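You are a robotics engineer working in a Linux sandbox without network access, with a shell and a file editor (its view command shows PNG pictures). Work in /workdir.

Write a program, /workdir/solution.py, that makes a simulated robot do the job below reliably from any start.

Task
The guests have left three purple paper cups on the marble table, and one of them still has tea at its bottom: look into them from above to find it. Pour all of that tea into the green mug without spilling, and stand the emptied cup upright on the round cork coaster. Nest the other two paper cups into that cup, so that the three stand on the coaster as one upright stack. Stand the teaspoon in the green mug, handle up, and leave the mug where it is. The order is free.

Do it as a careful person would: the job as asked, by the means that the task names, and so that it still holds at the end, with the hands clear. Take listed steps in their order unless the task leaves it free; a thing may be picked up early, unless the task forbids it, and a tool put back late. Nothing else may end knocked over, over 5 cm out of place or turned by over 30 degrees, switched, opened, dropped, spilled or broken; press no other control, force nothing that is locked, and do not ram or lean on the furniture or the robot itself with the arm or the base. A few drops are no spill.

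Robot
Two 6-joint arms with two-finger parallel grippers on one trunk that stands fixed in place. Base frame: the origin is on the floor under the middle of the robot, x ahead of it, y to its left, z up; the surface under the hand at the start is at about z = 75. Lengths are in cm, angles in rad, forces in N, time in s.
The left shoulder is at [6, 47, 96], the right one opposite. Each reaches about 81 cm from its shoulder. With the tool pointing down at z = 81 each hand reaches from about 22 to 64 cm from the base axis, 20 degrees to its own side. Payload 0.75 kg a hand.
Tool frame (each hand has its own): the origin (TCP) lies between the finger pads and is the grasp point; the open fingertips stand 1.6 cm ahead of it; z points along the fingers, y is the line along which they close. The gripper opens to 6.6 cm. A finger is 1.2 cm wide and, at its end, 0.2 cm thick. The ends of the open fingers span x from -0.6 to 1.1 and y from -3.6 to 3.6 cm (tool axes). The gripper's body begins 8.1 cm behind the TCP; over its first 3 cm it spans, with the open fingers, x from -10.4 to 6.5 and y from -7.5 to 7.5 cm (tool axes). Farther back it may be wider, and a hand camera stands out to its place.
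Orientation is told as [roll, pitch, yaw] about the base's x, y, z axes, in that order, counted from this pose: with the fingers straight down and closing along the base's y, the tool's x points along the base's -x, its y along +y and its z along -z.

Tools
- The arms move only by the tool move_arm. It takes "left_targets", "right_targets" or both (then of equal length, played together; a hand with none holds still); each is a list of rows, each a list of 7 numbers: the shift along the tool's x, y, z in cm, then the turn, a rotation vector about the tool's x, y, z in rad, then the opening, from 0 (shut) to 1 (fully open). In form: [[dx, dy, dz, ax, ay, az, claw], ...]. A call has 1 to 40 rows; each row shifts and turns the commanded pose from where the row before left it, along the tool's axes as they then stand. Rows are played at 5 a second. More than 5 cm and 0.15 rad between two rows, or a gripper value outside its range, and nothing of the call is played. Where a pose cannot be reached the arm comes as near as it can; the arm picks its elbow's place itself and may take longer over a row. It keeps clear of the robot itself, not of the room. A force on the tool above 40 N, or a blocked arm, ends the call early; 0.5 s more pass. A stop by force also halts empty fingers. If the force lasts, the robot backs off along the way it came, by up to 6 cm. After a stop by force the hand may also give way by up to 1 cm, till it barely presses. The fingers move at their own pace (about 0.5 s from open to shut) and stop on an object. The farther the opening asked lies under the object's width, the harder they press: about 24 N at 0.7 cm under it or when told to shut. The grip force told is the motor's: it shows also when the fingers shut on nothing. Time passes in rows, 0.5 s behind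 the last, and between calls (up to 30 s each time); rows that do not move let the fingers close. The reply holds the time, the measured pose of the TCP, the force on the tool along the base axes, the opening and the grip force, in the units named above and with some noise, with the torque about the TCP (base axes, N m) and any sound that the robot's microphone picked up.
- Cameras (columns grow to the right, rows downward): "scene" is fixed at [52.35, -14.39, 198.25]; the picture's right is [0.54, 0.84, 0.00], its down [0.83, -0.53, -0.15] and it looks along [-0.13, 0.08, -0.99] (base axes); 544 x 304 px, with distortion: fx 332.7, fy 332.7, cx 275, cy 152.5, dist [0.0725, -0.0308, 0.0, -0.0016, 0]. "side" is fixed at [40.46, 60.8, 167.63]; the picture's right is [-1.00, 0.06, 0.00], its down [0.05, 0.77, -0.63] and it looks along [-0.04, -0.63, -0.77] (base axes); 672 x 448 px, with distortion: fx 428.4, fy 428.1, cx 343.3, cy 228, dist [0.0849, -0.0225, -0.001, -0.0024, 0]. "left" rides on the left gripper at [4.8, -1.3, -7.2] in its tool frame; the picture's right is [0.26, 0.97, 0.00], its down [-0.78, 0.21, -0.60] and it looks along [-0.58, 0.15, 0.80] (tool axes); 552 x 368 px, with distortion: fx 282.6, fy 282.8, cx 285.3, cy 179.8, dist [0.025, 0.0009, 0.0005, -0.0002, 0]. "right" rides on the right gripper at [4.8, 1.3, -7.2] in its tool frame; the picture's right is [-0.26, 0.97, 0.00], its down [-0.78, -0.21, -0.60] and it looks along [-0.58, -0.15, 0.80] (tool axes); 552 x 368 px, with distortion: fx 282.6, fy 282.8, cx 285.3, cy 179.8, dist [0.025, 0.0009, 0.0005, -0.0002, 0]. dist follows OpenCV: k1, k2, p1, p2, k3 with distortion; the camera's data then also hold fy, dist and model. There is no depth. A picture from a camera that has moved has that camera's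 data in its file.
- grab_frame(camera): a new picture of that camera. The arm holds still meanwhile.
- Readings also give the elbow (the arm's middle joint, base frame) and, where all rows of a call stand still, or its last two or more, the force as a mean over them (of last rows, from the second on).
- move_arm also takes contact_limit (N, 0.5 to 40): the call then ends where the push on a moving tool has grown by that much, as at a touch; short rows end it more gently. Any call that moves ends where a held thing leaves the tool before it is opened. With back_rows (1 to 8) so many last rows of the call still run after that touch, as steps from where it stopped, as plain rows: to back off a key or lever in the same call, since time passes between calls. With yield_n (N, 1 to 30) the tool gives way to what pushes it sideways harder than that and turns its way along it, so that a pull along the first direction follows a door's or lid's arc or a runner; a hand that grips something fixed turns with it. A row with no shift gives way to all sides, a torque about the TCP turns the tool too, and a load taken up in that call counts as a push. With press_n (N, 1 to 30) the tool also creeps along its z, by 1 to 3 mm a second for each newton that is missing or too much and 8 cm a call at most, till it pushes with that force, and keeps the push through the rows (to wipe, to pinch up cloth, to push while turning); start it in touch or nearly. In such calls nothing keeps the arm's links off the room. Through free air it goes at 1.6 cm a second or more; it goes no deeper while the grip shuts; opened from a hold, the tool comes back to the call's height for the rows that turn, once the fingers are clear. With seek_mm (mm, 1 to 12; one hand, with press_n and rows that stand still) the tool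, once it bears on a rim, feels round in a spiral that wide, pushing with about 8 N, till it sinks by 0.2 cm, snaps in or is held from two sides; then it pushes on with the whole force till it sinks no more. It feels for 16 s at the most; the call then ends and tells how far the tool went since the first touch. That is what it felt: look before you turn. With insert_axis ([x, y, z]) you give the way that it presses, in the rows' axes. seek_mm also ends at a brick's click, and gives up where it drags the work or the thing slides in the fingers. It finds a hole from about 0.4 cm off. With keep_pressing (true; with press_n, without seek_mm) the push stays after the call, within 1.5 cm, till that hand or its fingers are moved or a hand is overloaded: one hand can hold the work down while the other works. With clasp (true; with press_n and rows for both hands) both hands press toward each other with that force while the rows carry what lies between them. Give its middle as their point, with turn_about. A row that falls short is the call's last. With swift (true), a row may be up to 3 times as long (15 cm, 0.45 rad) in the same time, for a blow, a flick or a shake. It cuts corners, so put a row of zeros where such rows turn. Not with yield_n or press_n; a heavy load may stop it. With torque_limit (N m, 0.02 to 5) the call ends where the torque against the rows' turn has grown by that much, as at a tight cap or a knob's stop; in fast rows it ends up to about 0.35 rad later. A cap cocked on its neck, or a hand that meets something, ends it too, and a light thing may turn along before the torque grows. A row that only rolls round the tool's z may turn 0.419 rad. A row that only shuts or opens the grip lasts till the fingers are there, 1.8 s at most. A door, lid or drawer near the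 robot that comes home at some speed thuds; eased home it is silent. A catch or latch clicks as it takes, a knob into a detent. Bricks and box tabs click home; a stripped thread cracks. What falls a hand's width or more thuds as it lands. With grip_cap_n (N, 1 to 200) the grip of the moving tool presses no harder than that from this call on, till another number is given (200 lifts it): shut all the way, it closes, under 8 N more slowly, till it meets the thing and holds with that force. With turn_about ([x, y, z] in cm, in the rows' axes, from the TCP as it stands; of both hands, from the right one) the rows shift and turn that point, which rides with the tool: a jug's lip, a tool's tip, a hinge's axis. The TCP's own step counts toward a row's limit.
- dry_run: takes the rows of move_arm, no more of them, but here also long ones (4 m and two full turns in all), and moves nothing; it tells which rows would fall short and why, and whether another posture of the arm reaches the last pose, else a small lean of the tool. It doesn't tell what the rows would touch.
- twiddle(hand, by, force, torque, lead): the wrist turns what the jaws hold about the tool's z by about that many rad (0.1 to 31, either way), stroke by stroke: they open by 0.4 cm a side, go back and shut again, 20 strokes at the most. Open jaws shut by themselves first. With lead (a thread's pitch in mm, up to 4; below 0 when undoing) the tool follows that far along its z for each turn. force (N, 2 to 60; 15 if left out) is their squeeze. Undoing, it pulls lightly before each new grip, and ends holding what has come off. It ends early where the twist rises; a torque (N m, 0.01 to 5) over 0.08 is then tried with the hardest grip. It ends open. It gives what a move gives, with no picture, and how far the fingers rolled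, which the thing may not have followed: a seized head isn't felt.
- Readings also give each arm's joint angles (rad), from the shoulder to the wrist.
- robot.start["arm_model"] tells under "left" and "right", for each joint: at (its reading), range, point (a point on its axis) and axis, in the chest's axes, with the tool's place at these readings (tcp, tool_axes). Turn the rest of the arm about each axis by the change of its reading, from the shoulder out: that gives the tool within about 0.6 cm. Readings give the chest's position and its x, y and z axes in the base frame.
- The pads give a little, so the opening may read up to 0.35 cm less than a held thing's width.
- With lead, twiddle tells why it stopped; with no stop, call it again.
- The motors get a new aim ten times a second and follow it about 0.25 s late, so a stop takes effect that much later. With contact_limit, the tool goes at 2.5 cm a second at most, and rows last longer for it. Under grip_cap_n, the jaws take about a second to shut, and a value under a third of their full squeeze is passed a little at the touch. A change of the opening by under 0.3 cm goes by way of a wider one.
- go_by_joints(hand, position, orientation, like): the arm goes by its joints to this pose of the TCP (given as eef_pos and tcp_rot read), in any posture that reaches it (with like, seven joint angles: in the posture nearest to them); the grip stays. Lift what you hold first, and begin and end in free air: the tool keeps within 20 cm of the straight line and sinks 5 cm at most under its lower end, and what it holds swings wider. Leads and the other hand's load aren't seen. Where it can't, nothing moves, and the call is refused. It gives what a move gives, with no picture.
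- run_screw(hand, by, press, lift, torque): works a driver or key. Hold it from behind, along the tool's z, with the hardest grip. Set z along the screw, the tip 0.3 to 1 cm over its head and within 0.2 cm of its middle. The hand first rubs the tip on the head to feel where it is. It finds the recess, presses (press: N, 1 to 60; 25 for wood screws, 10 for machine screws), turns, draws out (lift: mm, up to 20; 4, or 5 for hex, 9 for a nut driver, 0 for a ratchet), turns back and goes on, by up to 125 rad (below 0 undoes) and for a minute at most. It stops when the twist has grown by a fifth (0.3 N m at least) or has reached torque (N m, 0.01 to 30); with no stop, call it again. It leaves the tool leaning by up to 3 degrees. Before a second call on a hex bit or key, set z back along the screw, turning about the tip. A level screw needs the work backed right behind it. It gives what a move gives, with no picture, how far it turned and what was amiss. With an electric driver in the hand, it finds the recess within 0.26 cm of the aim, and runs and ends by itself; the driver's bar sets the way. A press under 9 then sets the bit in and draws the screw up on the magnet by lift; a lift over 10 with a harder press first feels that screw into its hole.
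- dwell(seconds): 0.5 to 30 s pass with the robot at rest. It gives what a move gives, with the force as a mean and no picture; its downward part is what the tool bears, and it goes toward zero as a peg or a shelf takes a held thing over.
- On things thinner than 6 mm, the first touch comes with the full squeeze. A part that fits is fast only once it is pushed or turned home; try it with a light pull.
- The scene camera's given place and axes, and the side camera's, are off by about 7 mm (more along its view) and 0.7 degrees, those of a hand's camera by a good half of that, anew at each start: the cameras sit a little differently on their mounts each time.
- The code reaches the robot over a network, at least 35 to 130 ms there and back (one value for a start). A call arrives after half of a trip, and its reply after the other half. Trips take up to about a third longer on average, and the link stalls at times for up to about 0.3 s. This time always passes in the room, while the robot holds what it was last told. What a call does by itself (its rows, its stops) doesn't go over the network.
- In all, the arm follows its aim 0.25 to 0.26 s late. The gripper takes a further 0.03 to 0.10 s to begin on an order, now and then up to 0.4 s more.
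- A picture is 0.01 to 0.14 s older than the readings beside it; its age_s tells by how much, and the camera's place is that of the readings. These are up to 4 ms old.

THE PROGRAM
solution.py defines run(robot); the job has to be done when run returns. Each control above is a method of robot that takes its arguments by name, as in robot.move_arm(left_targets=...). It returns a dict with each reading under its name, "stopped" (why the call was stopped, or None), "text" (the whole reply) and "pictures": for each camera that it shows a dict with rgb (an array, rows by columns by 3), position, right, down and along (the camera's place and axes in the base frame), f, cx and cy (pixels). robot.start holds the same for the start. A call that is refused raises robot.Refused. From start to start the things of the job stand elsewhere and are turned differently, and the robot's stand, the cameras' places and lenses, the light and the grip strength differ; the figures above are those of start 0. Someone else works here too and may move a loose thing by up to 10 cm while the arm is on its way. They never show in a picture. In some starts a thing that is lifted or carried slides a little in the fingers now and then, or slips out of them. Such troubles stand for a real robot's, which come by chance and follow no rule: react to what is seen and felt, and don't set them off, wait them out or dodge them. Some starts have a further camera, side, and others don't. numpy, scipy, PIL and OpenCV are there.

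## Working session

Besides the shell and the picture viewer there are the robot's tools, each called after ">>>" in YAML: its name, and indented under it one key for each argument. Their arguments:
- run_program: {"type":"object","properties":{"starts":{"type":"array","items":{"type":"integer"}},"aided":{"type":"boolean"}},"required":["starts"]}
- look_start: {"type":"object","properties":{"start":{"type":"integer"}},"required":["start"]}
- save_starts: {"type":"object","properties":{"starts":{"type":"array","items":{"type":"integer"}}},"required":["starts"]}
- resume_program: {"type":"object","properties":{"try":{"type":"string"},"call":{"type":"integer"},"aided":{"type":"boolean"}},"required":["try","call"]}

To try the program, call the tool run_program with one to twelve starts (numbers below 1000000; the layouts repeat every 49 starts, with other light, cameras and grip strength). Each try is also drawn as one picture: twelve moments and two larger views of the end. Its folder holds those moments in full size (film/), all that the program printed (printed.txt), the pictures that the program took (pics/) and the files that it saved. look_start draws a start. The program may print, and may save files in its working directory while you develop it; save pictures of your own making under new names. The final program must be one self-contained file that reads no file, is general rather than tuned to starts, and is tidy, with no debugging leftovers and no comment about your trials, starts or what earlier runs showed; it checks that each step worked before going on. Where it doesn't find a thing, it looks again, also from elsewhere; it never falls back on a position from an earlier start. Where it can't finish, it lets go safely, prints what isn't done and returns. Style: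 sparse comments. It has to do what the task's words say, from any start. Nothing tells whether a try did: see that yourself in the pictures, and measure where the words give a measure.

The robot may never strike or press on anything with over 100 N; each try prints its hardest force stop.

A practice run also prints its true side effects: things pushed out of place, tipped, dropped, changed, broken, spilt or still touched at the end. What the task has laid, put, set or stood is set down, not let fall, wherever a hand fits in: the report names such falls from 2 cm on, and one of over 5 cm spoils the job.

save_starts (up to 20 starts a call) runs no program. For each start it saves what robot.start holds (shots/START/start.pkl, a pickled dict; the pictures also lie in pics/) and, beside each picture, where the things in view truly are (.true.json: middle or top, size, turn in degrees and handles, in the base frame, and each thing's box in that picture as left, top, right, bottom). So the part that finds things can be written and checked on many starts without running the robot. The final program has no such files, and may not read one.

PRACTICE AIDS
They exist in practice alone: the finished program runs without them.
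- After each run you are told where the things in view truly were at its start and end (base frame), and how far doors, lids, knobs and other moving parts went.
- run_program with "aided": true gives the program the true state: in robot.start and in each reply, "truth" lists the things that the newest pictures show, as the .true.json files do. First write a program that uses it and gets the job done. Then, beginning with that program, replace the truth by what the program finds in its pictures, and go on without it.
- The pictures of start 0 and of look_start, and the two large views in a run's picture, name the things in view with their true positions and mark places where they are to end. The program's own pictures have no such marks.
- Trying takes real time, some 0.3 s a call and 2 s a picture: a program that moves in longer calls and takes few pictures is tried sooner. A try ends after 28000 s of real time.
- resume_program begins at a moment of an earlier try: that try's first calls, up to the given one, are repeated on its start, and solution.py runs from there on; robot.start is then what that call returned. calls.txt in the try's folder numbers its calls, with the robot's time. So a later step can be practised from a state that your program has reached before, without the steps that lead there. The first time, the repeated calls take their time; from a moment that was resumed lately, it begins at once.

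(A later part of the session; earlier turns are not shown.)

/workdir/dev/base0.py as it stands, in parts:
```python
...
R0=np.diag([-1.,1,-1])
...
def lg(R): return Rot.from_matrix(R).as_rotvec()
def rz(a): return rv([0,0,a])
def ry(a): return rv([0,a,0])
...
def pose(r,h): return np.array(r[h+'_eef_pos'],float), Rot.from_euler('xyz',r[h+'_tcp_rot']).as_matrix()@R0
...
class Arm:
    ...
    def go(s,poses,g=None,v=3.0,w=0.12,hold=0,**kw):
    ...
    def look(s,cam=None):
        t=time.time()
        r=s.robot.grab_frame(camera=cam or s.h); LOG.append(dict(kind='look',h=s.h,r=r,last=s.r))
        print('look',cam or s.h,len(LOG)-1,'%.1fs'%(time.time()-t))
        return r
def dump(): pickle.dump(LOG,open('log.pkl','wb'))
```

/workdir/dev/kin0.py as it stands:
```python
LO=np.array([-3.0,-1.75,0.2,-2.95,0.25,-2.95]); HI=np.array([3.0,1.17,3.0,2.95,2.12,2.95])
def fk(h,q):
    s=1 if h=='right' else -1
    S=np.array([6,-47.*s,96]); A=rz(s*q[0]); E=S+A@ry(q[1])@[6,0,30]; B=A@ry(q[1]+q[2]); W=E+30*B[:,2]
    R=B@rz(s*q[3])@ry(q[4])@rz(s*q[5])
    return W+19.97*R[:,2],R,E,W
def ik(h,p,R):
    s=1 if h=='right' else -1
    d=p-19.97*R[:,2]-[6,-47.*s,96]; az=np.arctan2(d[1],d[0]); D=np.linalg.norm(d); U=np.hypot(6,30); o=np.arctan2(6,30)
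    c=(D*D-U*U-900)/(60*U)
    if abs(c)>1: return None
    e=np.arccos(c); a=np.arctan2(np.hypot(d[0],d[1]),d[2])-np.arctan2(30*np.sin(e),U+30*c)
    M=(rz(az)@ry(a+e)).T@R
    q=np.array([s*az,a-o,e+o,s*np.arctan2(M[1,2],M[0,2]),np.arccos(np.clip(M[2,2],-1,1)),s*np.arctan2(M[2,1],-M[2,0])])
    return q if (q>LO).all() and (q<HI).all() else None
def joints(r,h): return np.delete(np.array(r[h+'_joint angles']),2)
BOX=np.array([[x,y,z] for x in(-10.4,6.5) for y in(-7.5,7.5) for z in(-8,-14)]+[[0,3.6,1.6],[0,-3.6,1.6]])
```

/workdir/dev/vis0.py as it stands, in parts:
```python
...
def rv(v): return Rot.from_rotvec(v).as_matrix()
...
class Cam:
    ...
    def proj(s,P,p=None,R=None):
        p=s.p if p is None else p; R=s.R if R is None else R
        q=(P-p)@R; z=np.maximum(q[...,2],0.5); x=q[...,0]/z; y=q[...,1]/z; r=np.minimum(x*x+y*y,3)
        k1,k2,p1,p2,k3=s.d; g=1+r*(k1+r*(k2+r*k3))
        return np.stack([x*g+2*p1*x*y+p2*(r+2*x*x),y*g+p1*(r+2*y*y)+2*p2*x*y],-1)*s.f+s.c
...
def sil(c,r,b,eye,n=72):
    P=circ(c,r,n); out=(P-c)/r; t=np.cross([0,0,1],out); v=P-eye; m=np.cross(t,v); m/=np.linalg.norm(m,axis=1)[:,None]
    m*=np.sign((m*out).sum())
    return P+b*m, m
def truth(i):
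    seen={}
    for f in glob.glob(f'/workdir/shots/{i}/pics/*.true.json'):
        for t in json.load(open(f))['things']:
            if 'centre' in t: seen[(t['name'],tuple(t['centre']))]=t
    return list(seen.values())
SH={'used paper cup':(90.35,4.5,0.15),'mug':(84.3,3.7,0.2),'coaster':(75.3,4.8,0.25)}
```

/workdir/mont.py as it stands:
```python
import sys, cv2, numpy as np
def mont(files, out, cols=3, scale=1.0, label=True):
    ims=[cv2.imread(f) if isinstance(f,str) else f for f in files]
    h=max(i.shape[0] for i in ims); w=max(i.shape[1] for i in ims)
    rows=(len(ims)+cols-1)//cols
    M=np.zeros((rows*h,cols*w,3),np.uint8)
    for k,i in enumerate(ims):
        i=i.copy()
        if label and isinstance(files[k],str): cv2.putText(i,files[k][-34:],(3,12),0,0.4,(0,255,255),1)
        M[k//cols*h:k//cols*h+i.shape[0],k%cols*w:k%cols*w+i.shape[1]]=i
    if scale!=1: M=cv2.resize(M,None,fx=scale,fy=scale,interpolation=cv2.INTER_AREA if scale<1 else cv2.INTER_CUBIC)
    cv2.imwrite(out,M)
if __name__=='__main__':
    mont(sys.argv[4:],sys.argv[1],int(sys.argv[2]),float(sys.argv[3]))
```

```bash
cd /workdir; cat > dev/calfit.py <<'E'
import sys; sys.path+=['/workdir/dev','/workdir']
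from vis0 import *
from mont import mont
exec(open('dev/base0.py').read()); exec(open('dev/kin0.py').read())
def samp(im,uv): return map_coordinates(im,[uv[...,1],uv[...,0]],order=1,mode='nearest')
def fit(c,tcp,objs,mask):
    f=c.rgb.astype(np.float32); Lm=f.mean(2); ch=(f[...,0]-f[...,2])
    H,W=Lm.shape
    def valid(uv):
        u=np.round(uv).astype(int); ok=(u[...,0]>2)&(u[...,0]<W-3)&(u[...,1]>2)&(u[...,1]<H-3)
        return ok&~mask[np.clip(u[...,1],0,H-1),np.clip(u[...,0],0,W-1)]
    def posef(x): D=rv(x[3:]); return tcp+x[:3]+D@(c.p-tcp),D@c.R
    def model(x,n):
        p,R=posef(x); U=[];N=[];K=[];Z=[]
        for k,(name,xy) in enumerate(objs):
            z,r,b=SH[name]; P,m=sil(np.array([*xy,z]),r,b,p,n); u=c.proj(P,p,R); t=np.roll(u,-1,0)-np.roll(u,1,0); nn=t[:,::-1]*[1,-1]; nn/=np.linalg.norm(nn,axis=1)[:,None]+1e-9
            nn*=np.sign(((u-u.mean(0))*nn).sum()); U.append(u);N.append(nn);K+= [k]*n; Z.append((P-p)@R[:,2])
        return np.vstack(U),np.vstack(N),np.array(K),np.concatenate(Z)
    isco=np.array([o[0]=='coaster' for o in objs])
    G=[]
    for im in(np.minimum(Lm,200)+np.clip(ch,-15,15)*2,ch*1.5):
        b=cv2.GaussianBlur(im,(0,0),4); G.append(np.stack(np.gradient(b)[::-1],-1))
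    G=np.array(G)
    n=16; P=[];Q=[]
    for name,xy in objs:
        z,r,b=SH[name]; a,m=sil(np.array([*xy,z]),r,b,c.p,n); P.append(a)
    P=np.vstack(P); _,N,K,_=model(np.zeros(6),n)
    g=np.radians(np.arange(-11.25,11.3,1.25)); X=np.stack(np.meshgrid(g,g,g),-1).reshape(-1,3); X=X[np.linalg.norm(X,axis=1)<0.22]
    D=rv(X); PP=np.einsum('nji,pj->npi',D,P-tcp)+tcp; uv=c.proj(PP); ok=valid(uv); u=np.round(uv).astype(int)
    s=-(G[isco[K].astype(int)[None],np.clip(u[...,1],0,H-1),np.clip(u[...,0],0,W-1)]*N).sum(-1)
    x=np.r_[0,0,0,X[np.argmax((np.clip(s,-3,6)*ok).sum(1))]]
    Ls=cv2.GaussianBlur(Lm,(0,0),0.7); cs=cv2.GaussianBlur(ch,(0,0),0.7)
    for rng_,sc in((12,4),(8,2),(5,1),(3,.5),(2,.4)):
        U,N,K,Z=model(x,72); t=np.arange(-rng_-1,rng_+1.01,.5); uv=U[:,None]+N[:,None]*t[:,None]
        pr=np.where(isco[K][:,None],samp(cs,uv),samp(Ls,uv)); gr=pr[:,:-2]-pr[:,2:]; t=t[1:-1]
        j=np.argmax(gr[:,1:-1],1)+1; i=np.arange(len(j)); a,b,d=gr[i,j-1],gr[i,j],gr[i,j+1]
        off=t[j]+.5*np.clip(.5*(a-d)/np.minimum(a-2*b+d,-1e-6),-.5,.5); O=U+N*off[:,None]; ok=valid(O)&(b>7)&(Z>3)
        def res(x): 
            r=((model(x,72)[0]-O)*N).sum(1)[ok]; return np.r_[np.sign(r)*np.sqrt(np.log1p((r/sc)**2)),x[:3]/1.5,x[3:]/0.1]
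        o=least_squares(res,x,x_scale=[1,1,1,.03,.03,.03],max_nfev=12); x=o.x
    r=((model(x,72)[0]-O)*N).sum(1); inl=ok&(abs(r)<1)
    cov=np.linalg.inv(o.jac.T@o.jac)
    im=c.rgb[...,::-1].copy()
    for u,k in zip(U,inl): cv2.circle(im,tuple(np.clip(u,-999,999).round().astype(int).tolist()),1,(0,255,0) if k else (0,0,255),-1)
    return x,cov,[int(inl[K==k].sum()) for k in range(len(objs))],inl.sum()/max(1,(valid(U)&(Z>3)).sum()),im,[float(np.mean((r*Z/c.f[0])[inl&(K==k)])) if (inl&(K==k)).sum()>50 else np.nan for k in range(len(objs))]
if __name__=='__main__':
  for st in (0,6,10):
    L=pickle.load(open(f'runs/003_start{st}/log.pkl','rb')); objs=[(t['name'],t['centre'][:2]) for t in truth(st) if t['name'] in SH]
    objs=[]
    for t in truth(st):
        if t['name'] in SH: objs.append((t['name'],np.array(t['centre'][:2])-(1.85*np.array([np.cos(np.radians(t['yaw'])),np.sin(np.radians(t['yaw']))]) if t['name']=='mug' else 0)))
    out=[];ims=[];RR=[]
    for h in('left','right'):
        fr=[l for l in L if l['kind']=='look' and h in l['r']['pictures']]
        m=np.percentile([l['r']['pictures'][h]['rgb'].mean(2) for l in fr],70,axis=0)<45
        m=cv2.dilate(m.astype(np.uint8),np.ones((7,7)))>0
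        for l in fr:
            c=Cam(l['r']['pictures'][h]); p,R=pose(l['last'],h)
            x,cov,n,q,im,rr=fit(c,p,objs,m); ims.append(im); RR.append(rr)
            out.append(dict(h=h,q=joints(l['last'],h),p=p,R=R,cp=c.p,cR=c.R,x=x,cov=cov,n=n,frac=q,F=l['last'][h+'_ft_force']))
            if st==6 and len(out)%2: print(h,joints(l['last'],h).round(1),x[:3].round(1),np.degrees(x[3:]).round(1),np.degrees(R.T@x[3:]).round(1),np.sqrt(np.diag(cov))[:3].round(1),round(q,2))
    pickle.dump(out,open(f'dev/cal{st}.pkl','wb')); mont(ims[::5],f'v/cal{st}.png',4,0.75); print([o[0] for o in objs],np.nanmedian(RR,0).round(3))
E
time python3 dev/calfit.py
```

```text
['used paper cup', 'mug', 'used paper cup', 'used paper cup', 'coaster'] [ 0.013  0.015  0.018 -0.028  0.039]
left [-0.1 -0.1  2.   0.9  1.4  0.2] [ 0.9 -0.1  1.4] [-4.8 -1.8  2.5] [ 5.7 -0.4 -0.2] [0. 0. 0.] 0.99
left [0.6 0.4 0.8 0.1 1.8 1.9] [-0.   0.   0.3] [-4.3  1.8 -1.8] [-0.7  4.9  0.8] [0. 0. 0.] 0.99
left [-0.3  0.4  1.2  0.9  1.6  2.1] [0.8 0.6 1.2] [-4.3 -2.6  1.1] [-1.4  4.9  0.8] [0. 0. 0.] 0.84
left [ 0.7  0.2  1.4 -0.3  1.5 -2.4] [-0.2  0.6 -0.6] [-4.2  3.5  0.4] [-4.1 -3.6 -1. ] [0.  0.1 0. ] 1.01
left [ 0.5  0.4  1.3 -0.2  1.4 -2.1] [-0.1  0.4 -0.5] [-4.7  2.5  0.6] [-2.7 -4.6 -1. ] [0. 0. 0.] 0.97
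left [ 0.1  0.3  1.3  0.2  1.5 -2.7] [0.2 0.  0.2] [-4.9 -0.1  0.1] [-4.7 -1.5 -0.1] [0. 0. 0.] 0.99
left [ 0.9  0.3  1.5 -0.4  1.8 -0.6] [-0.8  0.7 -0.8] [-4.3  4.9  1. ] [ 5.  -4.1  1.2] [0.1 0.1 0. ] 1.0
left [0.3 0.1 1.5 0.5 1.4 1. ] [ 0.3 -0.2  0.9] [-5.4  0.4  0.8] [ 4.   3.6 -0.8] [0.  0.1 0. ] 1.0
left [ 0.3  0.1  1.1 -0.1  2.  -1.4] [-0.4  0.1 -0.4] [-4.9  1.6 -1.4] [ 0.8 -4.9  2.1] [0.1 0.  0. ] 0.98
left [ 0.2  0.3  1.2  0.   1.7 -2. ] [-0.2  0.1 -0.3] [-5.1  1.  -0.4] [-2.3 -4.6  0.4] [0. 0. 0.] 1.0
left [ 1.1  0.6  0.8 -0.8  2.  -2.4] [ 0.3  1.2 -0.9] [-2.9  5.  -0.4] [-3.7 -4.2  1.6] [0. 0. 0.] 1.0
left [-0.  -0.   1.7  0.4  1.3 -2.5] [ 0.5 -0.   0.3] [-4.6 -0.7  0.8] [-3.9 -2.4 -1.2] [0. 0. 0.] 0.96
left [-0.1  0.2  1.1  0.2  2.  -1.4] [-0.3 -0.1  0. ] [-5.  -1.  -1.3] [ 0.4 -4.8  2.1] [0. 0. 0.] 0.99
left [-0.3  0.2  1.3  0.7  1.5  2.5] [0.6 0.4 1. ] [-4.  -2.3  0.1] [-2.9  3.6 -0.1] [0. 0. 0.] 0.91
left [0.6 0.1 1.1 0.2 1.9 1.4] [-0.3 -0.1  0.4] [-4.6  1.9 -1.8] [1.9 4.8 1.3] [0.  0.1 0. ] 0.98
left [-0.9 -0.3  2.   1.1  1.8  0.7] [1.  0.5 1.6] [-2.1 -4.7  1.7] [4.6 1.9 2.1] [0. 0. 0.] 1.0
left [ 0.2  0.3  0.9  0.1  2.  -2.2] [-0.1 -0.2  0. ] [-4.4  0.7 -1.8] [-2.8 -3.4  2. ] [0.2 0.1 0.1] 1.0
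left [-0.2  0.1  1.6  0.4  1.3 -2.7] [0.5 0.2 0.4] [-4.5 -1.4  0.9] [-4.5 -1.3 -1.1] [0. 0. 0.] 0.82
left [ 0.2  0.3  1.4  0.1  1.3 -2.9] [ 0.2  0.2 -0.2] [-5.1  0.3  1. ] [-4.9 -1.  -1.4] [0. 0. 0.] 0.91
left [ 0.5  0.1  1.3 -0.   1.7 -1.3] [-0.4 -0.1 -0.2] [-4.6  2.2 -0.5] [ 1.4 -5.   0.5] [0. 0. 0.] 1.0
right [0.3 0.8 0.7 1.  1.3 2.6] [-0.2 -0.2 -0. ] [-0.2 -1.   2.1] [ 0.8 -1.  -2. ] [0. 0. 0.] 0.95
right [ 0.8  0.4  1.2  0.3  1.3 -0.5] [ 0.  -0.2 -0.1] [-0.3  0.5  1.9] [-1.   0.8 -1.5] [0. 0. 0.] 0.98
right [ 1.   0.4  0.8 -0.2  1.6 -1.6] [-0.1 -0.3 -0.4] [-1.5  1.   1.3] [-1.5 -0.5 -1.6] [0. 0. 0.] 1.0
right [ 0.8  0.5  0.9  0.2  1.2 -1.4] [-0.  -0.3 -0.1] [-1.   0.6  1.8] [-1.5 -0.2 -1.5] [0. 0. 0.] 0.93
right [ 0.8  0.5  0.8  0.2  1.6 -0.9] [-0.1 -0.3  0. ] [-0.7  0.6  1.9] [-1.3  0.5 -1.6] [0. 0. 0.] 1.0
right [ 0.9  0.5  0.5  0.3  1.9 -0.1] [ 0.1 -0.3 -0.1] [-0.6  0.5  2. ] [-0.6  1.2 -1.7] [0. 0. 0.] 0.99
right [ 0.6  0.7  0.4  0.6  2.  -0.1] [ 0.1 -0.3  0. ] [0.  0.1 2.2] [-0.5  1.1 -1.8] [0. 0. 0.] 1.0
right [ 1.1  0.9  0.5 -0.2  1.4 -0.9] [ 0.1 -0.4 -0.2] [-1.8  0.8  1.2] [-1.5  0.6 -1.5] [0. 0. 0.] 1.0
right [0.9 0.  1.8 0.8 0.8 0.3] [ 0.2 -0.2 -0.1] [-0.2 -0.3  1.8] [ 0.1  1.2 -1.4] [0. 0. 0.] 0.99
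right [ 0.9  0.7  0.9  0.4  1.2 -0.6] [ 0.  -0.3  0. ] [-0.5  0.2  1.9] [-1.1  0.8 -1.5] [0. 0. 0.] 0.97
['used paper cup', 'mug', 'used paper cup', 'used paper cup', 'coaster'] [ 0.001 -0.03  -0.026 -0.047  0.025]
['used paper cup', 'mug', 'used paper cup', 'used paper cup', 'coaster'] [ 0.005  0.008  0.003 -0.031  0.03 ]
real	0m57.954s
user	0m56.924s
sys	0m1.104s
```

View /workdir/v/cal6.png

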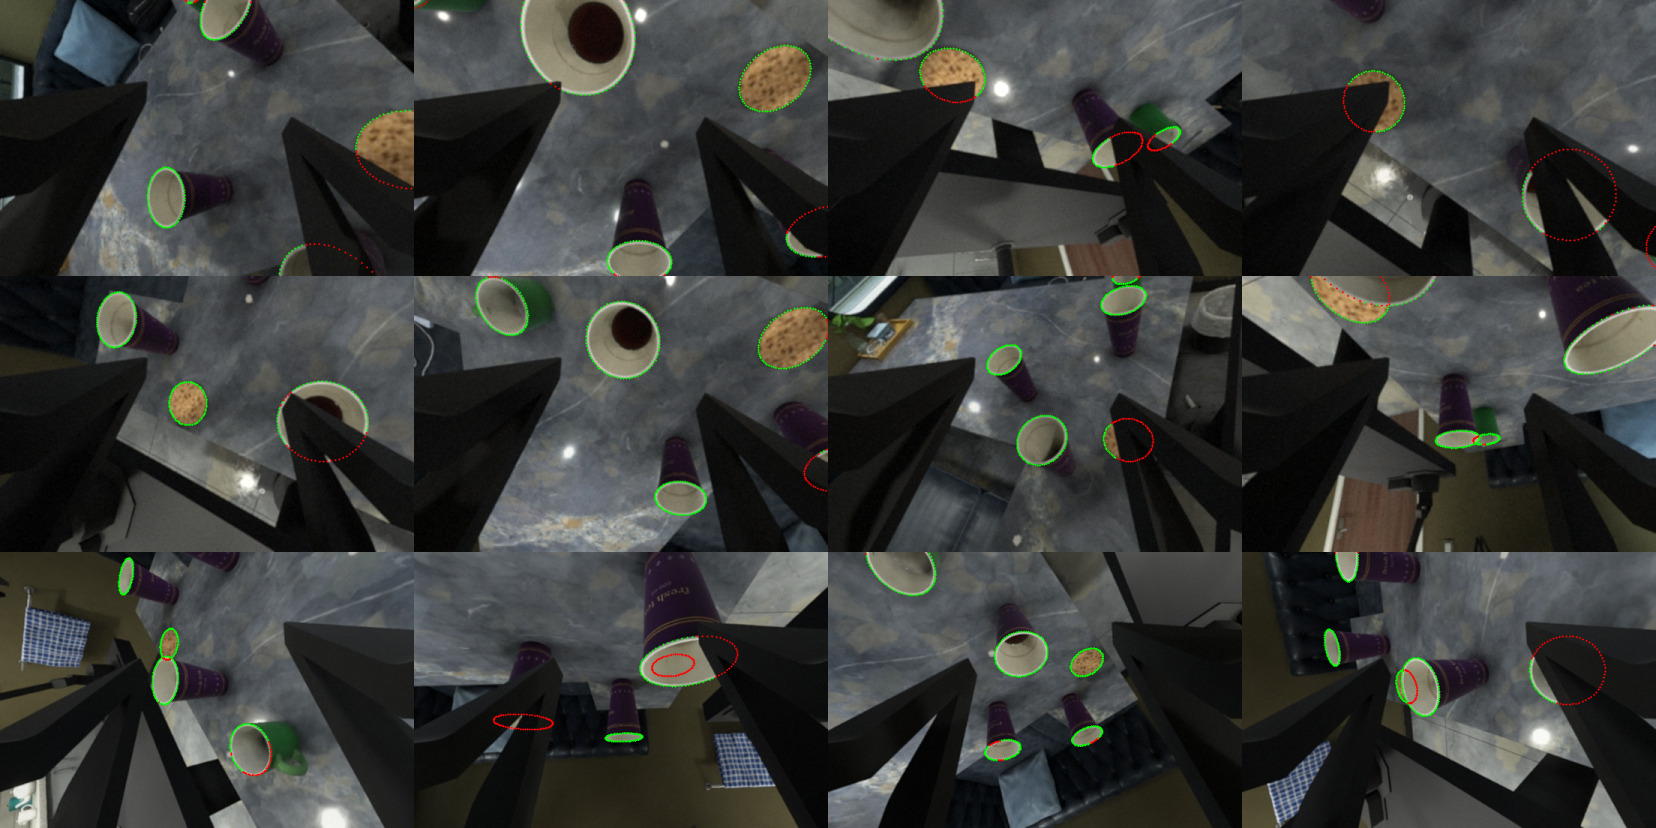

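```bash
cd /workdir; cat > dev/calmodel.py <<'E'
import sys; sys.path+=['/workdir/dev','/workdir']
exec(open('dev/base0.py').read()); exec(open('dev/kin0.py').read())
from scipy.optimize import least_squares
np.set_printoptions(linewidth=200,suppress=True,precision=2)
def axes(h,q):
    s=1 if h=='right' else -1
    S=np.array([6,-47.*s,96]); A=rz(s*q[0]); E=S+A@ry(q[1])@[6,0,30]; B=A@ry(q[1]+q[2]); W=E+30*B[:,2]
    C=B@rz(s*q[3]); R=C@ry(q[4])@rz(s*q[5])
    return np.array([[0,0,s],A[:,1],A[:,1],s*B[:,2],C[:,1],s*R[:,2]]),np.array([S,S,E,W,W,W]),R
def grav(h,q):
    a,o,R=axes(h,q); S,E,W=o[0],o[2],o[3]
    ms=[(0.8,S+0.7*(E-S),1),(0.32,E+0.35*(W-E),2),(0.41,E+0.84*(W-E),3),(0.12,W+4.7*R[:,2],4),(0.6,W+11*R[:,2]-0.8*R[:,0],5)]
    return np.array([sum(np.cross(c-o[j],[0,0,-9.81*m])@a[j] for m,c,k in ms if k>=j) for j in range(6)])/100
def feats(d,mode):
    q=d['q']; t=grav(d['h'],q); F=[np.eye(6)]
    if 'g' in mode: F.append(np.diag(t)[:,1:5])
    if 's' in mode: F.append(np.diag(np.tanh(t/[1,.1,.1,.03,.03,.01]))[:,3:])
    if 'k' in mode: F.append(np.diag(q-[.5,.3,1.2,0,1.5,0]))
    if 'c' in mode: F+= [np.diag(np.sin(q)),np.diag(np.cos(q))]
    if 'd' in mode: F.append(np.diag(d['dir']))
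    return np.hstack(F)
def res(x,D,mode):
    out=[]
    for d in D:
        dq=np.radians(feats(d,mode)@x[6:]); p,R,_,_=fk(d['h'],d['q']+dq); p0,R0_,_,_=fk(d['h'],d['q'])
        if 'j' in mode:
            mp=D[0]['R'].T@(D[0]['cp']-D[0]['p']); mR=D[0]['R'].T@D[0]['cR']
        else:
            mp=R0_.T@(d['cp']-p0); mR=R0_.T@d['cR']
        cp=p+R@(mp+x[:3]); cR=R@rv(np.radians(x[3:6]))@mR
        Dm=cR@d['cR'].T; y=np.r_[cp-d['p']-Dm@(d['cp']-d['p']),lg(Dm)]
        e=y-d['x']; out.append(np.r_[e[:3],np.degrees(e[3:])])
    return np.array(out)
if __name__=='__main__':
 for st in (0,6,10):
  A=pickle.load(open(f'dev/cal{st}.pkl','rb'))
  for k,d in enumerate(A): d['dir']=np.sign(d['q']-A[k-1]['q'])
  for h in('left','right'):
    D=[d for d in A if d['h']==h and d['frac']>0.85 and sum(n>25 for n in d['n'])>=3]
    print('==',st,h,len(D))
    for mode in sys.argv[1:]:
        n=6+feats(D[0],mode).shape[1]
        o=least_squares(lambda x:np.r_[(res(x,D,mode)/[.1,.1,.1,.2,.2,.2]).ravel(),x[:6]/.4,x[6:]/3],np.zeros(n),loss='soft_l1',max_nfev=8)
        print(mode.ljust(4),res(o.x,D,mode).std(0),'|',o.x[:6],o.x[6:12],o.x[12:])
E
time python3 dev/calmodel.py o j g gs gd gk gc
```

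```text
== 0 left 34
o    [0.09 0.11 0.08 0.22 0.18 0.11] | [-0.3   0.14  0.42 -0.15  0.18 -0.  ] [-1.31 -0.22  0.48  2.91  0.13  0.47] []
j    [0.09 0.12 0.09 0.2  0.17 0.1 ] | [-0.37  0.14  0.42 -0.08  0.29 -0.02] [-1.23 -0.3   0.5   2.82  0.1   0.66] []
g    [0.09 0.13 0.1  0.27 0.31 0.19] | [-0.25  0.11  0.38  0.24 -0.   -0.43] [-1.02 -0.02  0.03  2.37  0.06  0.44] [ 0.    0.1  -0.48  0.01]
gs   [0.15 0.18 0.15 0.41 0.5  0.25] | [-0.24  0.06  0.18  0.1  -0.   -0.44] [-0.87  0.04  0.02  1.62 -0.07  0.45] [ 0.01  0.09 -0.28 -0.   -0.86 -0.01 -0.03]
gd   [0.09 0.15 0.16 0.28 0.33 0.24] | [-0.24  0.06  0.23  0.18 -0.03 -0.48] [-0.81 -0.03  0.01  2.02 -0.02  0.5 ] [-0.    0.07 -0.39  0.02 -0.01 -0.04 -0.01 -0.03  0.03 -0.02]
gk   [0.1  0.14 0.16 0.29 0.42 0.31] | [-0.25  0.06  0.12  0.19 -0.05 -0.51] [-0.68  0.01  0.03  1.64 -0.02  0.52] [ 0.01  0.1  -0.29  0.   -0.05 -0.02 -0.22  0.48  0.15 -0.03]
gc   [0.09 0.14 0.14 0.23 0.25 0.18] | [-0.24  0.08  0.23  0.07 -0.   -0.41] [-0.52  0.03  0.03  1.34 -0.03  0.42] [-0.    0.11 -0.25  0.01 -0.32 -0.02 -0.02  0.37 -0.02 -0.   -0.38  0.03  0.16  1.14 -0.09  0.  ]
== 0 right 18
o    [0.14 0.16 0.2  0.15 0.29 0.17] | [-0.23 -0.11 -0.09 -0.13 -0.02 -0.14] [ 2.75 -1.36  1.8  -4.32 -4.36  0.87] []
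j    [0.16 0.19 0.2  0.16 0.27 0.18] | [-0.29  0.03  0.01  0.04 -0.26  0.11] [ 2.81 -1.36  1.63 -4.4  -4.24  0.53] []
g    [0.17 0.23 0.11 0.29 0.28 0.31] | [-0.3   0.07  0.24 -0.   -0.35  0.36] [ 3.01 -1.83  0.11 -5.08 -3.72  0.5 ] [ 0.1   0.25  0.41 -0.63]
gs   [0.16 0.2  0.12 0.29 0.33 0.33] | [-0.23 -0.01 -0.16 -0.56 -0.1   0.43] [ 3.02 -2.05  0.22 -5.09 -2.3   0.64] [ 0.14  0.4   0.14 -0.37 -0.07 -2.3   0.03]
gd   [0.17 0.22 0.21 0.39 0.44 0.29] | [-0.29 -0.01  0.48  0.02 -0.51  0.4 ] [ 2.92 -1.85  0.04 -4.91 -3.57  0.54] [ 0.06  0.33  0.42 -0.59  0.08  0.11 -0.24  0.08 -0.14 -0.05]
gk   [0.15 0.18 0.09 0.31 0.32 0.26] | [-0.28 -0.36  0.54  0.   -0.35  0.5 ] [ 2.44 -1.49  0.1  -4.57 -3.14  0.64] [-0.09  0.5   0.15 -0.44  1.5   1.74 -0.33 -0.02 -0.2   0.04]
gc   [0.13 0.24 0.2  0.5  0.48 0.33] | [-0.37 -0.01  0.48  0.68  0.22  0.1 ] [ 1.27 -0.35 -0.   -2.01 -1.31  0.1 ] [-0.08  0.08  0.22 -0.22  1.24  0.28  0.   -0.25 -1.26  0.02  0.5  -0.4  -0.19 -1.92 -0.06  0.18]
== 6 left 26
o    [0.16 0.1  0.12 0.34 0.24 0.19] | [ 0.11 -0.19  0.32  0.1   0.02 -0.51] [-2.12 -0.39  0.26  5.12 -0.01 -2.35] []
j    [0.17 0.09 0.12 0.35 0.21 0.19] | [ 0.13 -0.22  0.35  0.1  -0.1  -0.56] [-2.11 -0.54  0.43  5.18 -0.03 -2.32] []
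g    [0.13 0.1  0.13 0.2  0.25 0.14] | [ 0.12 -0.18  0.41  0.1   0.06 -0.53] [-2.18  0.22 -0.63  5.28  0.25 -2.33] [-0.09  0.17  1.02 -0.29]
gs   [0.14 0.1  0.13 0.21 0.26 0.12] | [ 0.15 -0.13  0.39  0.09  0.06  0.15] [-2.18  0.21 -0.36  5.26  0.21 -1.67] [-0.09  0.1   1.13 -0.43 -0.07  0.03  0.07]
gd   [0.14 0.1  0.13 0.18 0.26 0.13] | [ 0.12 -0.17  0.44  0.11  0.06 -0.44] [-2.2   0.34 -0.59  5.3   0.29 -2.24] [-0.11  0.14  1.04 -0.43  0.01  0.05 -0.   -0.04 -0.06  0.03]
gk   [0.13 0.09 0.13 0.3  0.35 0.19] | [ 0.11 -0.06  0.37  0.2   0.32  0.79] [-2.18 -0.02 -0.06  5.24  0.33 -0.98] [-0.03  0.01  0.21  0.18  0.03 -0.15 -0.16 -0.34 -0.07  0.04]
gc   [0.15 0.1  0.12 0.32 0.22 0.16] | [ 0.13 -0.04  0.47  0.12  0.08  0.82] [-1.54 -0.03 -0.05  3.21  0.16 -1.04] [-0.07 -0.09  0.03 -0.07 -0.11 -0.07  0.22  0.03  0.22  0.17 -0.81  0.12  0.14  2.17  0.27  0.  ]
== 6 right 16
o    [0.06 0.06 0.07 0.07 0.09 0.07] | [-0.15 -0.08  0.04 -0.05 -0.11 -0.3 ] [-0.45  0.25 -0.39  0.49  1.57 -1.68] []
j    [0.08 0.08 0.09 0.11 0.12 0.1 ] | [-0.19 -0.1  -0.03 -0.07 -0.04 -0.02] [-0.44  0.31 -0.45  0.48  1.63 -1.93] []
g    [0.05 0.07 0.04 0.09 0.07 0.07] | [-0.13 -0.05  0.02 -0.06 -0.09 -0.24] [-0.45  0.71 -0.15  0.52  1.49 -1.74] [-0.05 -0.1   0.14  0.36]
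gs   [0.06 0.08 0.04 0.09 0.07 0.05] | [-0.17 -0.01  0.05 -0.01 -0.1   0.18] [-0.49  0.72 -0.32  0.57  1.58 -2.19] [-0.05 -0.08  0.34  0.62 -0.03 -0.03  0.07]
gd   [0.04 0.07 0.04 0.1  0.06 0.08] | [-0.14 -0.03  0.02 -0.06 -0.08 -0.03] [-0.45  0.81 -0.04  0.54  1.53 -1.96] [-0.06 -0.14  0.18  0.32 -0.01  0.03  0.03  0.01 -0.03  0.01]
gk   [0.05 0.05 0.04 0.1  0.06 0.07] | [-0.12 -0.01 -0.08 -0.07 -0.05 -0.07] [-0.32  1.01 -0.2   0.56  1.37 -1.94] [-0.08 -0.09  0.16  0.24 -0.31  0.02 -0.1  -0.04 -0.14 -0.03]
gc   [0.07 0.05 0.04 0.12 0.1  0.16] | [-0.11 -0.09 -0.05  0.05 -0.13 -0.95] [-0.15  0.29  0.03  0.36  0.92 -1.29] [-0.   -0.14 -0.01  0.35 -0.38 -0.17 -0.2  -0.01  0.66 -0.16 -0.01  0.34 -0.09  0.21  0.33  0.24]
== 10 left 32
o    [0.1  0.13 0.09 0.16 0.12 0.17] | [-0.56 -0.04  0.21 -0.2  -0.05  0.03] [-0.05  0.48 -0.76 -0.43  1.31 -0.08] []
j    [0.09 0.14 0.09 0.17 0.15 0.18] | [-0.61 -0.04  0.19 -0.18 -0.15  0.01] [ 0.01  0.44 -0.73 -0.42  1.38 -0.05] []
g    [0.11 0.16 0.1  0.16 0.11 0.25] | [-0.52 -0.01  0.02 -0.17 -0.02  0.09] [ 0.01  0.16  0.   -0.39  0.69 -0.08] [ 0.02 -0.02 -0.02  0.07]
gs   [0.12 0.16 0.1  0.15 0.1  0.26] | [-0.51 -0.02  0.03 -0.16 -0.02  0.07] [ 0.03  0.16 -0.   -0.39  0.68 -0.06] [ 0.02 -0.04 -0.03  0.04  0.02  0.14 -0.03]
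gd   [0.11 0.15 0.1  0.16 0.12 0.23] | [-0.47 -0.04 -0.03 -0.17 -0.02  0.09] [-0.02  0.1  -0.   -0.38  0.65 -0.08] [ 0.04 -0.03 -0.02  0.05 -0.2  -0.11 -0.02 -0.02 -0.03 -0.14]
gk   [0.11 0.11 0.11 0.17 0.12 0.18] | [-0.49 -0.04 -0.08 -0.17 -0.02  0.1 ] [ 0.    0.15  0.   -0.36  0.54 -0.09] [ 0.03 -0.    0.    0.05 -0.48 -0.16 -0.07 -0.01  0.01 -0.08]
gc   [0.11 0.11 0.1  0.16 0.12 0.15] | [-0.52 -0.04 -0.01 -0.18 -0.04  0.09] [-0.    0.14 -0.01 -0.24  0.41 -0.07] [ 0.02 -0.07  0.    0.05 -0.37 -0.11 -0.03 -0.    0.39 -0.11  0.19  0.18  0.05 -0.22  0.02 -0.04]
== 10 right 12
o    [0.05 0.05 0.09 0.08 0.05 0.1 ] | [ 0.48  0.15 -0.27  0.08  0.2   0.03] [-0.86  0.2  -0.26  1.76  1.24  2.51] []
j    [0.05 0.06 0.09 0.1  0.07 0.11] | [ 0.46  0.17 -0.33  0.03  0.15  0.03] [-0.86  0.24 -0.35  1.79  1.27  2.6 ] []
g    [0.06 0.06 0.09 0.06 0.05 0.09] | [ 0.49  0.11 -0.27  0.09  0.18 -0.36] [-0.87  0.26 -0.47  1.76  1.37  2.91] [-0.01  0.06  0.   -0.49]
gs   [0.06 0.05 0.1  0.07 0.09 0.11] | [ 0.44  0.25 -0.26  0.11  0.23  1.17] [-0.88  0.03 -0.05  1.81  0.63  1.42] [ 0.02 -0.05 -0.09  0.03  0.01  0.63  0.13]
gd   [0.07 0.03 0.09 0.11 0.05 0.13] | [ 0.49  0.27 -0.26  0.05  0.24  1.14] [-0.9   0.13  0.04  1.79  1.07  1.37] [-0.03  0.03 -0.05  0.09 -0.05  0.04 -0.02 -0.02 -0.   -0.01]
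gk   [0.06 0.03 0.09 0.09 0.1  0.14] | [ 0.48  0.28 -0.39  0.    0.21  1.27] [-0.71  0.09 -0.01  1.75  0.85  1.42] [ 0.02 -0.   -0.05  0.13 -0.33 -0.13 -0.14  0.03 -0.06  0.05]
gc   [0.06 0.03 0.09 0.07 0.09 0.09] | [ 0.45  0.27 -0.37  0.11  0.28  1.12] [-0.45  0.04 -0.01  1.05  0.54  1.24] [ 0.02 -0.01 -0.08  0.07 -0.51 -0.04 -0.05  0.08  0.46 -0.18 -0.15  0.05  0.05  0.88  0.13 -0.02]
real	1m41.464s
user	1m41.433s
sys	0m0.068s
```

```bash
cd /workdir; sed -i 's/^LOG=\[\]/LOG=[]\nimport builtins\ndef print(*a):\n    with open("out.txt","a") as f: builtins.print(*a,file=f)/' dev/base0.py
cat dev/base0.py dev/kin0.py > solution.py; cat >> solution.py <<'E'
OFF={'left':np.radians([-2.12,-0.39,0.26,5.12,-0.01,-2.35]),'right':np.radians([-0.45,0.25,-0.39,0.49,1.57,-1.68])}
def goto(a,p,R,n=2,joint=False,**kw):
    q=ik(a.h,np.array(p,float),R); assert q is not None,(p,R)
    p,R=fk(a.h,q-OFF[a.h])[:2]
    if joint:
        q0=ik(a.h,a.p,a.R); m=int(np.abs(q-q0).max()/0.08)+1
        a.go([fk(a.h,q0+(q-OFF[a.h]-q0)*(i+1)/m)[:2] for i in range(m)],v=4.5,w=.14,**kw)
    else:
        pm,Rm=pose(a.r,a.h); a.go([(a.p+p-pm,R@Rm.T@a.R)],**kw)
    for i in range(n):
        pm,Rm=pose(a.r,a.h); a.go([(a.p+p-pm,R@Rm.T@a.R)])
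    print('   miss',(pose(a.r,a.h)[0]-p).round(2))
def tr(r,name): print('   TRUTH',[(t['centre'],t['tilt'],t['foot_top_z']) for t in r['truth'] if t['name']==name and 'centre' in t])
def grasp(c,az,sg,lean,depth):
    u=rz(az)[:,0]; t=0.1
    z=-np.cos(t)*np.array([0,0,1.])-np.sin(t)*u; y=-sg*(np.cos(t)*u-np.sin(t)*np.array([0,0,1.]))
    R=np.c_[np.cross(y,z),y,z]
    return np.array([*c[:2],90.5])+4.42*u+depth*z,R@ry(lean)
def run(robot):
    try:
        L=Arm(robot,'left'); A=Arm(robot,'right')
        s=np.array([41.2,-39.9,75])
        for g in(1,.6,.3,0):
            goto(A,s+[-8,0,22],R0,n=0,g=g,hold=3); A.look()
        goto(A,s+[0,0,12],ry(0.4)@R0,n=0); A.look()
        goto(A,s+[0,0,8],rz(1.57)@ry(0.4)@R0,n=0); A.look()
        goto(A,s+[0,-6,5],rz(1.57)@ry(-0.5)@R0,n=1); A.look()
        goto(A,s+[0,-8,3.5],rz(1.57)@ry(-0.8)@R0,n=1); A.look()
        goto(A,s+[4.5,0,6],R0,g=.5); A.look()
        for z in(3,2.5,2.2,2.0,1.8,1.6,1.4,1.2): goto(A,s+[4.5,0,z],R0,n=0)
        A.look(); A.go([],g=0,hold=3); A.look()
        goto(A,s+[4.5,0,6],R0,n=0); tr(A.look(),'teaspoon')
        goto(A,s+[4.5,0,2.0],R0,n=1); A.go([],g=0.5,hold=3)
        goto(A,[30,-25,108],rz(1.4)@ry(-0.4)@R0,n=0)
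        for c,az,sg,lean,dep in(([45.5,45.8],-1.57,1,0,.8),([45.5,45.8],1.57,-1,0,.8),([45.5,45.8],-1.57,1,-0.5,.8),([45.5,45.8],2.8,1,0.5,.8),([39.9,9.8],-2.6,1,0,1.2),([39.9,9.8],-2.6,1,-0.5,1.2)):
            p,R=grasp(c,az,sg,lean,dep); print('GRASP',c,az,sg,lean,dep)
            goto(L,p+[0,0,9],R,joint=True,n=0,g=.6); goto(L,p+[0,0,4.5],R); L.look()
            goto(L,p,R,v=1); L.look()
            L.go([],g=.3,hold=1); L.go([],g=0,hold=3); tr(L.look(),'used paper cup')
            goto(L,p+[0,0,5],R,v=1); tr(L.look(),'used paper cup'); A.look()
            goto(L,p,R,v=.7,n=1); L.go([],g=.5,hold=3); goto(L,p+[0,0,9],R,v=1.5,n=0); tr(L.look(),'used paper cup')
    finally: dump()
E
```

```text
(no output)
```

>>> run_program:
  starts: [6]
  aided: true

```text
start 6: the program ran to its end; ended at 160 s after 171 calls; force stops 0; side effects: none; picture: runs/004_start6/film.png
truly, at the start (base frame, cm): used paper cup middle [39.9, 9.8, 82.7], turned -39.0 degrees; mug middle [44.1, -11.1, 79.7], turned -64.0 degrees; coaster top [33.3, 36.2, 75.6], turned -77.0 degrees; used paper cup middle [63.3, 29.0, 82.7], turned 94.0 degrees; used paper cup middle [45.5, 45.8, 82.7], turned -179.0 degrees; cup far top [63.3, 29.0, 75.9], turned 94.0 degrees; teaspoon middle [41.2, -39.9, 75.7], turned 179.0 degrees; mug green top [43.3, -9.5, 75.7], turned -64.0 degrees; coaster middle [33.3, 36.2, 75.3], turned -77.0 degrees
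truly, at the end (base frame, cm): used paper cup middle [39.0, 8.8, 82.7], turned -33.0 degrees; mug middle [44.1, -11.1, 79.7], turned -64.0 degrees; coaster top [33.3, 36.2, 75.6], turned -77.0 degrees; used paper cup middle [63.3, 29.0, 82.7], turned 94.0 degrees; cup near top [39.0, 8.8, 75.9], turned -33.0 degrees; used paper cup middle [47.0, 41.4, 82.7], turned -171.0 degrees; cup far top [63.3, 29.0, 75.9], turned 94.0 degrees; teaspoon middle [41.4, -39.7, 75.7], turned -180.0 degrees; mug green top [43.3, -9.5, 75.7], turned -64.0 degrees; coaster middle [33.3, 36.2, 75.3], turned -77.0 degrees
```

```bash
cd /workdir; d=runs/004_start6; sed -n '38,70p' $d/out.txt | cut -c1-135 | grep -v look; grep -E "GRASP|TRUTH" $d/out.txt | cut -c1-170; grep left $d/out.txt | grep -o "open [0-9.]* [0-9.]*" | awk '$2<1' | uniq | head -20 | tr '\n' ';'; python3 mont.py v/a.png 3 1 $(ls $d/pics/*right.png | sed -n '2,13p'); python3 mont.py v/b.png 3 1 $(ls $d/pics/*left.png | sed -n '2p;3p;5p;7p;8p;10p;12p;15p;20p;22p;25p;30p')
```

```text
right t 25.0 cmd [ 45.6  -39.51  76.57] err [ 0.25 -0.15  0.44] [-0.2 -0.4  0.1] F [1.6, -1.0, 5.0] open 3.3 0.1 q [0.187, 0.515, 0.0, 
   miss [-0.15 -0.02 -0.03]
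right t 25.7 cmd [ 45.76 -39.49  76.41] err [ 0.03 -0.12  0.22] [-0.4  0.1  0.2] F [-3.0, -0.2, 5.7] open 3.3 0.1 q [0.187, 0.525, 0.0,
   miss [-0.21  0.02 -0.22]
right t 26.5 cmd [ 45.97 -39.51  76.42] err [-0.08  0.03  0.21] [-0.2  0.3  0.1] F [-6.3, -0.4, 5.8] open 3.3 0.1 q [0.187, 0.525, 0.0,
   miss [-0.11  0.15 -0.02]
right t 27.3 cmd [ 46.08 -39.66  76.24] err [-0.14  0.16  0.37] [ 0.1  0.4 -0.1] F [-8.6, -0.1, 12.1] open 3.28 0.3 q [0.185, 0.525, 0.
   miss [-0.06  0.13  0.16]
right t 28.1 cmd [ 46.14 -39.8   75.88] err [-0.15  0.24  0.7 ] [ 0.4  0.3 -0.6] F [-9.0, 1.5, 18.1] open 3.26 0.1 q [0.185, 0.525, 0.0
   miss [-0.01  0.07  0.33]
right t 29.5 cmd [ 46.14 -39.8   75.88] err [-0.05  0.1   0.71] [ 0.2 -0.  -0.2] F [-10.9, -1.5, 18.2] open 0.8 33.4 q [0.183, 0.525, 0
right t 30.5 cmd [ 46.05 -39.74  80.32] err [-0.66 -0.18 -1.37] [-0.4  1.8 -0.1] F [-4.1, -0.7, -8.8] open 0.8 32.8 q [0.183, 0.469, 0.
   miss [-0.61 -0.27 -2.08]
   TRUTH [([40.5, -40.1, 78.2], 2, [77.3, 79.2])]
right t 31.3 cmd [ 46.66 -39.46  78.41] err [-0.06 -0.15  0.19] [-0.3  0.2 -0.2] F [-8.8, -1.0, 3.6] open 0.8 33.1 q [0.183, 0.48, 0.0,
right t 32.1 cmd [ 46.06 -39.48  76.86] err [ 0.23 -0.06  0.29] [ 0.  -0.2 -0.3] F [-1.8, -1.4, 5.3] open 0.8 33.1 q [0.183, 0.515, 0.0
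   miss [0.29 0.1  0.11]
right t 33.9 cmd [ 46.06 -39.48  76.86] err [ 0.18 -0.06  0.27] [ 0.1 -0.1 -0.3] F [-4.1, -1.1, -0.9] open 3.3 0.0 q [0.183, 0.517, 0.0
right t 37.0 cmd [ 30.05 -24.74 107.72] err [ 0.26 -0.14 -1.11] [-1.4  1.  -0.5] F [-0.1, -0.7, -8.4] open 3.3 0.0 q [0.579, -0.286, 0.
   miss [ 0.08 -0.09 -1.38]
GRASP [45.5, 45.8] -1.57 1 0 0.8
left t 38.8 cmd [45.84 41.65 98.81] err [-0.07 -0.36  0.44] [-0.7 -0.5  0.2] F [2.3, -1.0, 5.7] open 4.0 0.1 q [0.23, 0.164, 0.0, 1.599
   miss [-0.07 -0.36  0.44]
left t 39.7 cmd [45.91 41.95 93.86] err [ 0.1  -0.3   0.47] [-0.7 -0.2 -0.1] F [0.5, -1.5, 5.5] open 4.0 0.0 q [0.223, 0.22, 0.0, 1.691
left t 40.5 cmd [45.75 41.89 93.82] err [ 0.1  -0.21  0.1 ] [-0.6  0.1 -0.2] F [4.9, -1.5, 4.3] open 4.0 0.1 q [0.223, 0.22, 0.0, 1.705
left t 41.2 cmd [45.74 41.8  94.19] err [-0.03 -0.1  -0.4 ] [-0.5  0.6 -0.1] F [-2.0, 2.1, -2.6] open 4.0 0.0 q [0.223, 0.22, 0.0, 1.71
   miss [-0.13  0.11 -0.5 ]
left t 42.8 cmd [45.87 41.59 90.17] err [ 0.18 -0.17  0.49] [-0.6 -0.4  0.1] F [2.3, 0.1, 5.2] open 4.0 0.1 q [0.229, 0.255, 0.0, 1.773
left t 43.6 cmd [45.66 41.67 89.28] err [ 0.16 -0.24  0.43] [-0.6 -0.5  0.1] F [0.5, -0.8, 4.9] open 4.0 0.0 q [0.227, 0.272, 0.0, 1.78
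   TRUTH [([40.5, -40.1, 78.2], 2, [77.3, 79.2])]
GRASP [45.5, 45.8] -1.57 1 0 0.8
   TRUTH [([39.9, 9.8, 82.7], 0, [75.0, 90.5]), ([63.3, 29.0, 82.7], 0, [75.0, 90.5]), ([45.2, 45.8, 82.8], 0, [75.0, 90.6])]
   TRUTH [([39.9, 9.8, 82.7], 0, [75.0, 90.5]), ([63.3, 29.0, 82.7], 0, [75.0, 90.5]), ([45.5, 45.6, 88.0], 1, [80.1, 96.0])]
   TRUTH [([39.9, 9.8, 82.7], 0, [75.0, 90.5]), ([63.3, 29.0, 82.7], 0, [75.0, 90.5]), ([45.4, 45.3, 82.7], 0, [75.0, 90.5])]
GRASP [45.5, 45.8] 1.57 -1 0 0.8
   TRUTH [([39.9, 9.8, 82.7], 0, [75.0, 90.5]), ([63.3, 29.0, 82.7], 0, [75.0, 90.5]), ([45.8, 38.4, 82.7], 0, [75.0, 90.5])]
   TRUTH [([39.9, 9.8, 82.7], 0, [75.0, 90.5]), ([63.3, 29.0, 82.7], 0, [75.0, 90.5]), ([45.8, 38.4, 82.7], 0, [75.0, 90.5])]
   TRUTH [([39.9, 9.8, 82.7], 0, [75.0, 90.5]), ([63.3, 29.0, 82.7], 0, [75.0, 90.5]), ([45.8, 38.4, 82.7], 0, [75.0, 90.5])]
GRASP [45.5, 45.8] -1.57 1 -0.5 0.8
   TRUTH [([39.9, 9.8, 82.7], 0, [75.0, 90.5]), ([63.3, 29.0, 82.7], 0, [75.0, 90.5]), ([45.7, 37.7, 83.0], 5, [74.7, 91.3])]
   TRUTH [([39.9, 9.8, 82.7], 0, [75.0, 90.5]), ([63.3, 29.0, 82.7], 0, [75.0, 90.5]), ([45.8, 38.5, 87.9], 11, [79.1, 96.6])]
   TRUTH [([39.9, 9.8, 82.7], 0, [75.0, 90.5]), ([63.3, 29.0, 82.7], 0, [75.0, 90.5]), ([45.9, 41.8, 82.7], 0, [75.0, 90.5])]
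GRASP [45.5, 45.8] 2.8 1 0.5 0.8
   TRUTH [([39.9, 9.8, 82.7], 0, [75.0, 90.5]), ([63.3, 29.0, 82.7], 0, [75.0, 90.5]), ([44.7, 42.7, 82.3], 13, [73.3, 91.4])]
   TRUTH [([39.9, 9.8, 82.7], 0, [75.0, 90.5]), ([63.3, 29.0, 82.7], 0, [75.0, 90.5]), ([46.3, 41.8, 82.7], 0, [75.0, 90.5])]
   TRUTH [([39.9, 9.8, 82.7], 0, [75.0, 90.5]), ([63.3, 29.0, 82.7], 0, [75.0, 90.5]), ([47.0, 41.4, 82.7], 0, [75.0, 90.5])]
GRASP [39.9, 9.8] -2.6 1 0 1.2
   TRUTH [([39.3, 10.1, 82.8], 0, [75.0, 90.6]), ([63.3, 29.0, 82.7], 0, [75.0, 90.5]), ([47.0, 41.4, 82.7], 0, [75.0, 90.5])]
   TRUTH [([39.2, 9.7, 88.3], 1, [80.5, 96.2]), ([63.3, 29.0, 82.7], 0, [75.0, 90.5]), ([47.0, 41.4, 82.7], 0, [75.0, 90.5])]
   TRUTH [([39.1, 9.7, 82.7], 0, [75.0, 90.5]), ([63.3, 29.0, 82.7], 0, [75.0, 90.5]), ([47.0, 41.4, 82.7], 0, [75.0, 90.5])]
GRASP [39.9, 9.8] -2.6 1 -0.5 1.2
   TRUTH [([39.2, 9.8, 82.8], 1, [75.0, 90.6]), ([63.3, 29.0, 82.7], 0, [75.0, 90.5]), ([47.0, 41.4, 82.7], 0, [75.0, 90.5])]
   TRUTH [([39.4, 9.5, 87.9], 3, [79.8, 96.0]), ([63.3, 29.0, 82.7], 0, [75.0, 90.5]), ([47.0, 41.4, 82.7], 0, [75.0, 90.5])]
   TRUTH [([39.0, 8.8, 82.7], 0, [75.0, 90.5]), ([63.3, 29.0, 82.7], 0, [75.0, 90.5]), ([47.0, 41.4, 82.7], 0, [75.0, 90.5])]
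open 0.1 32.8;open 0.08 33.5;open 0.08 33.2;open 0.08 33.0;open 0.08 32.9;open 0.08 33.0;open 0.0 25.4;open 0.0 26.3;open 0.0 25.5;open 0.0 26.0;open 0.0 25.5;open 0.0 25.9;open 0.34 33.3;open 0.19 33.5;open 0.19 33.2;open 0.19 32.9;open 0.19 33.2;open 0.19 33.4;open 0.0 25.5;open 0.0 25.6;
```

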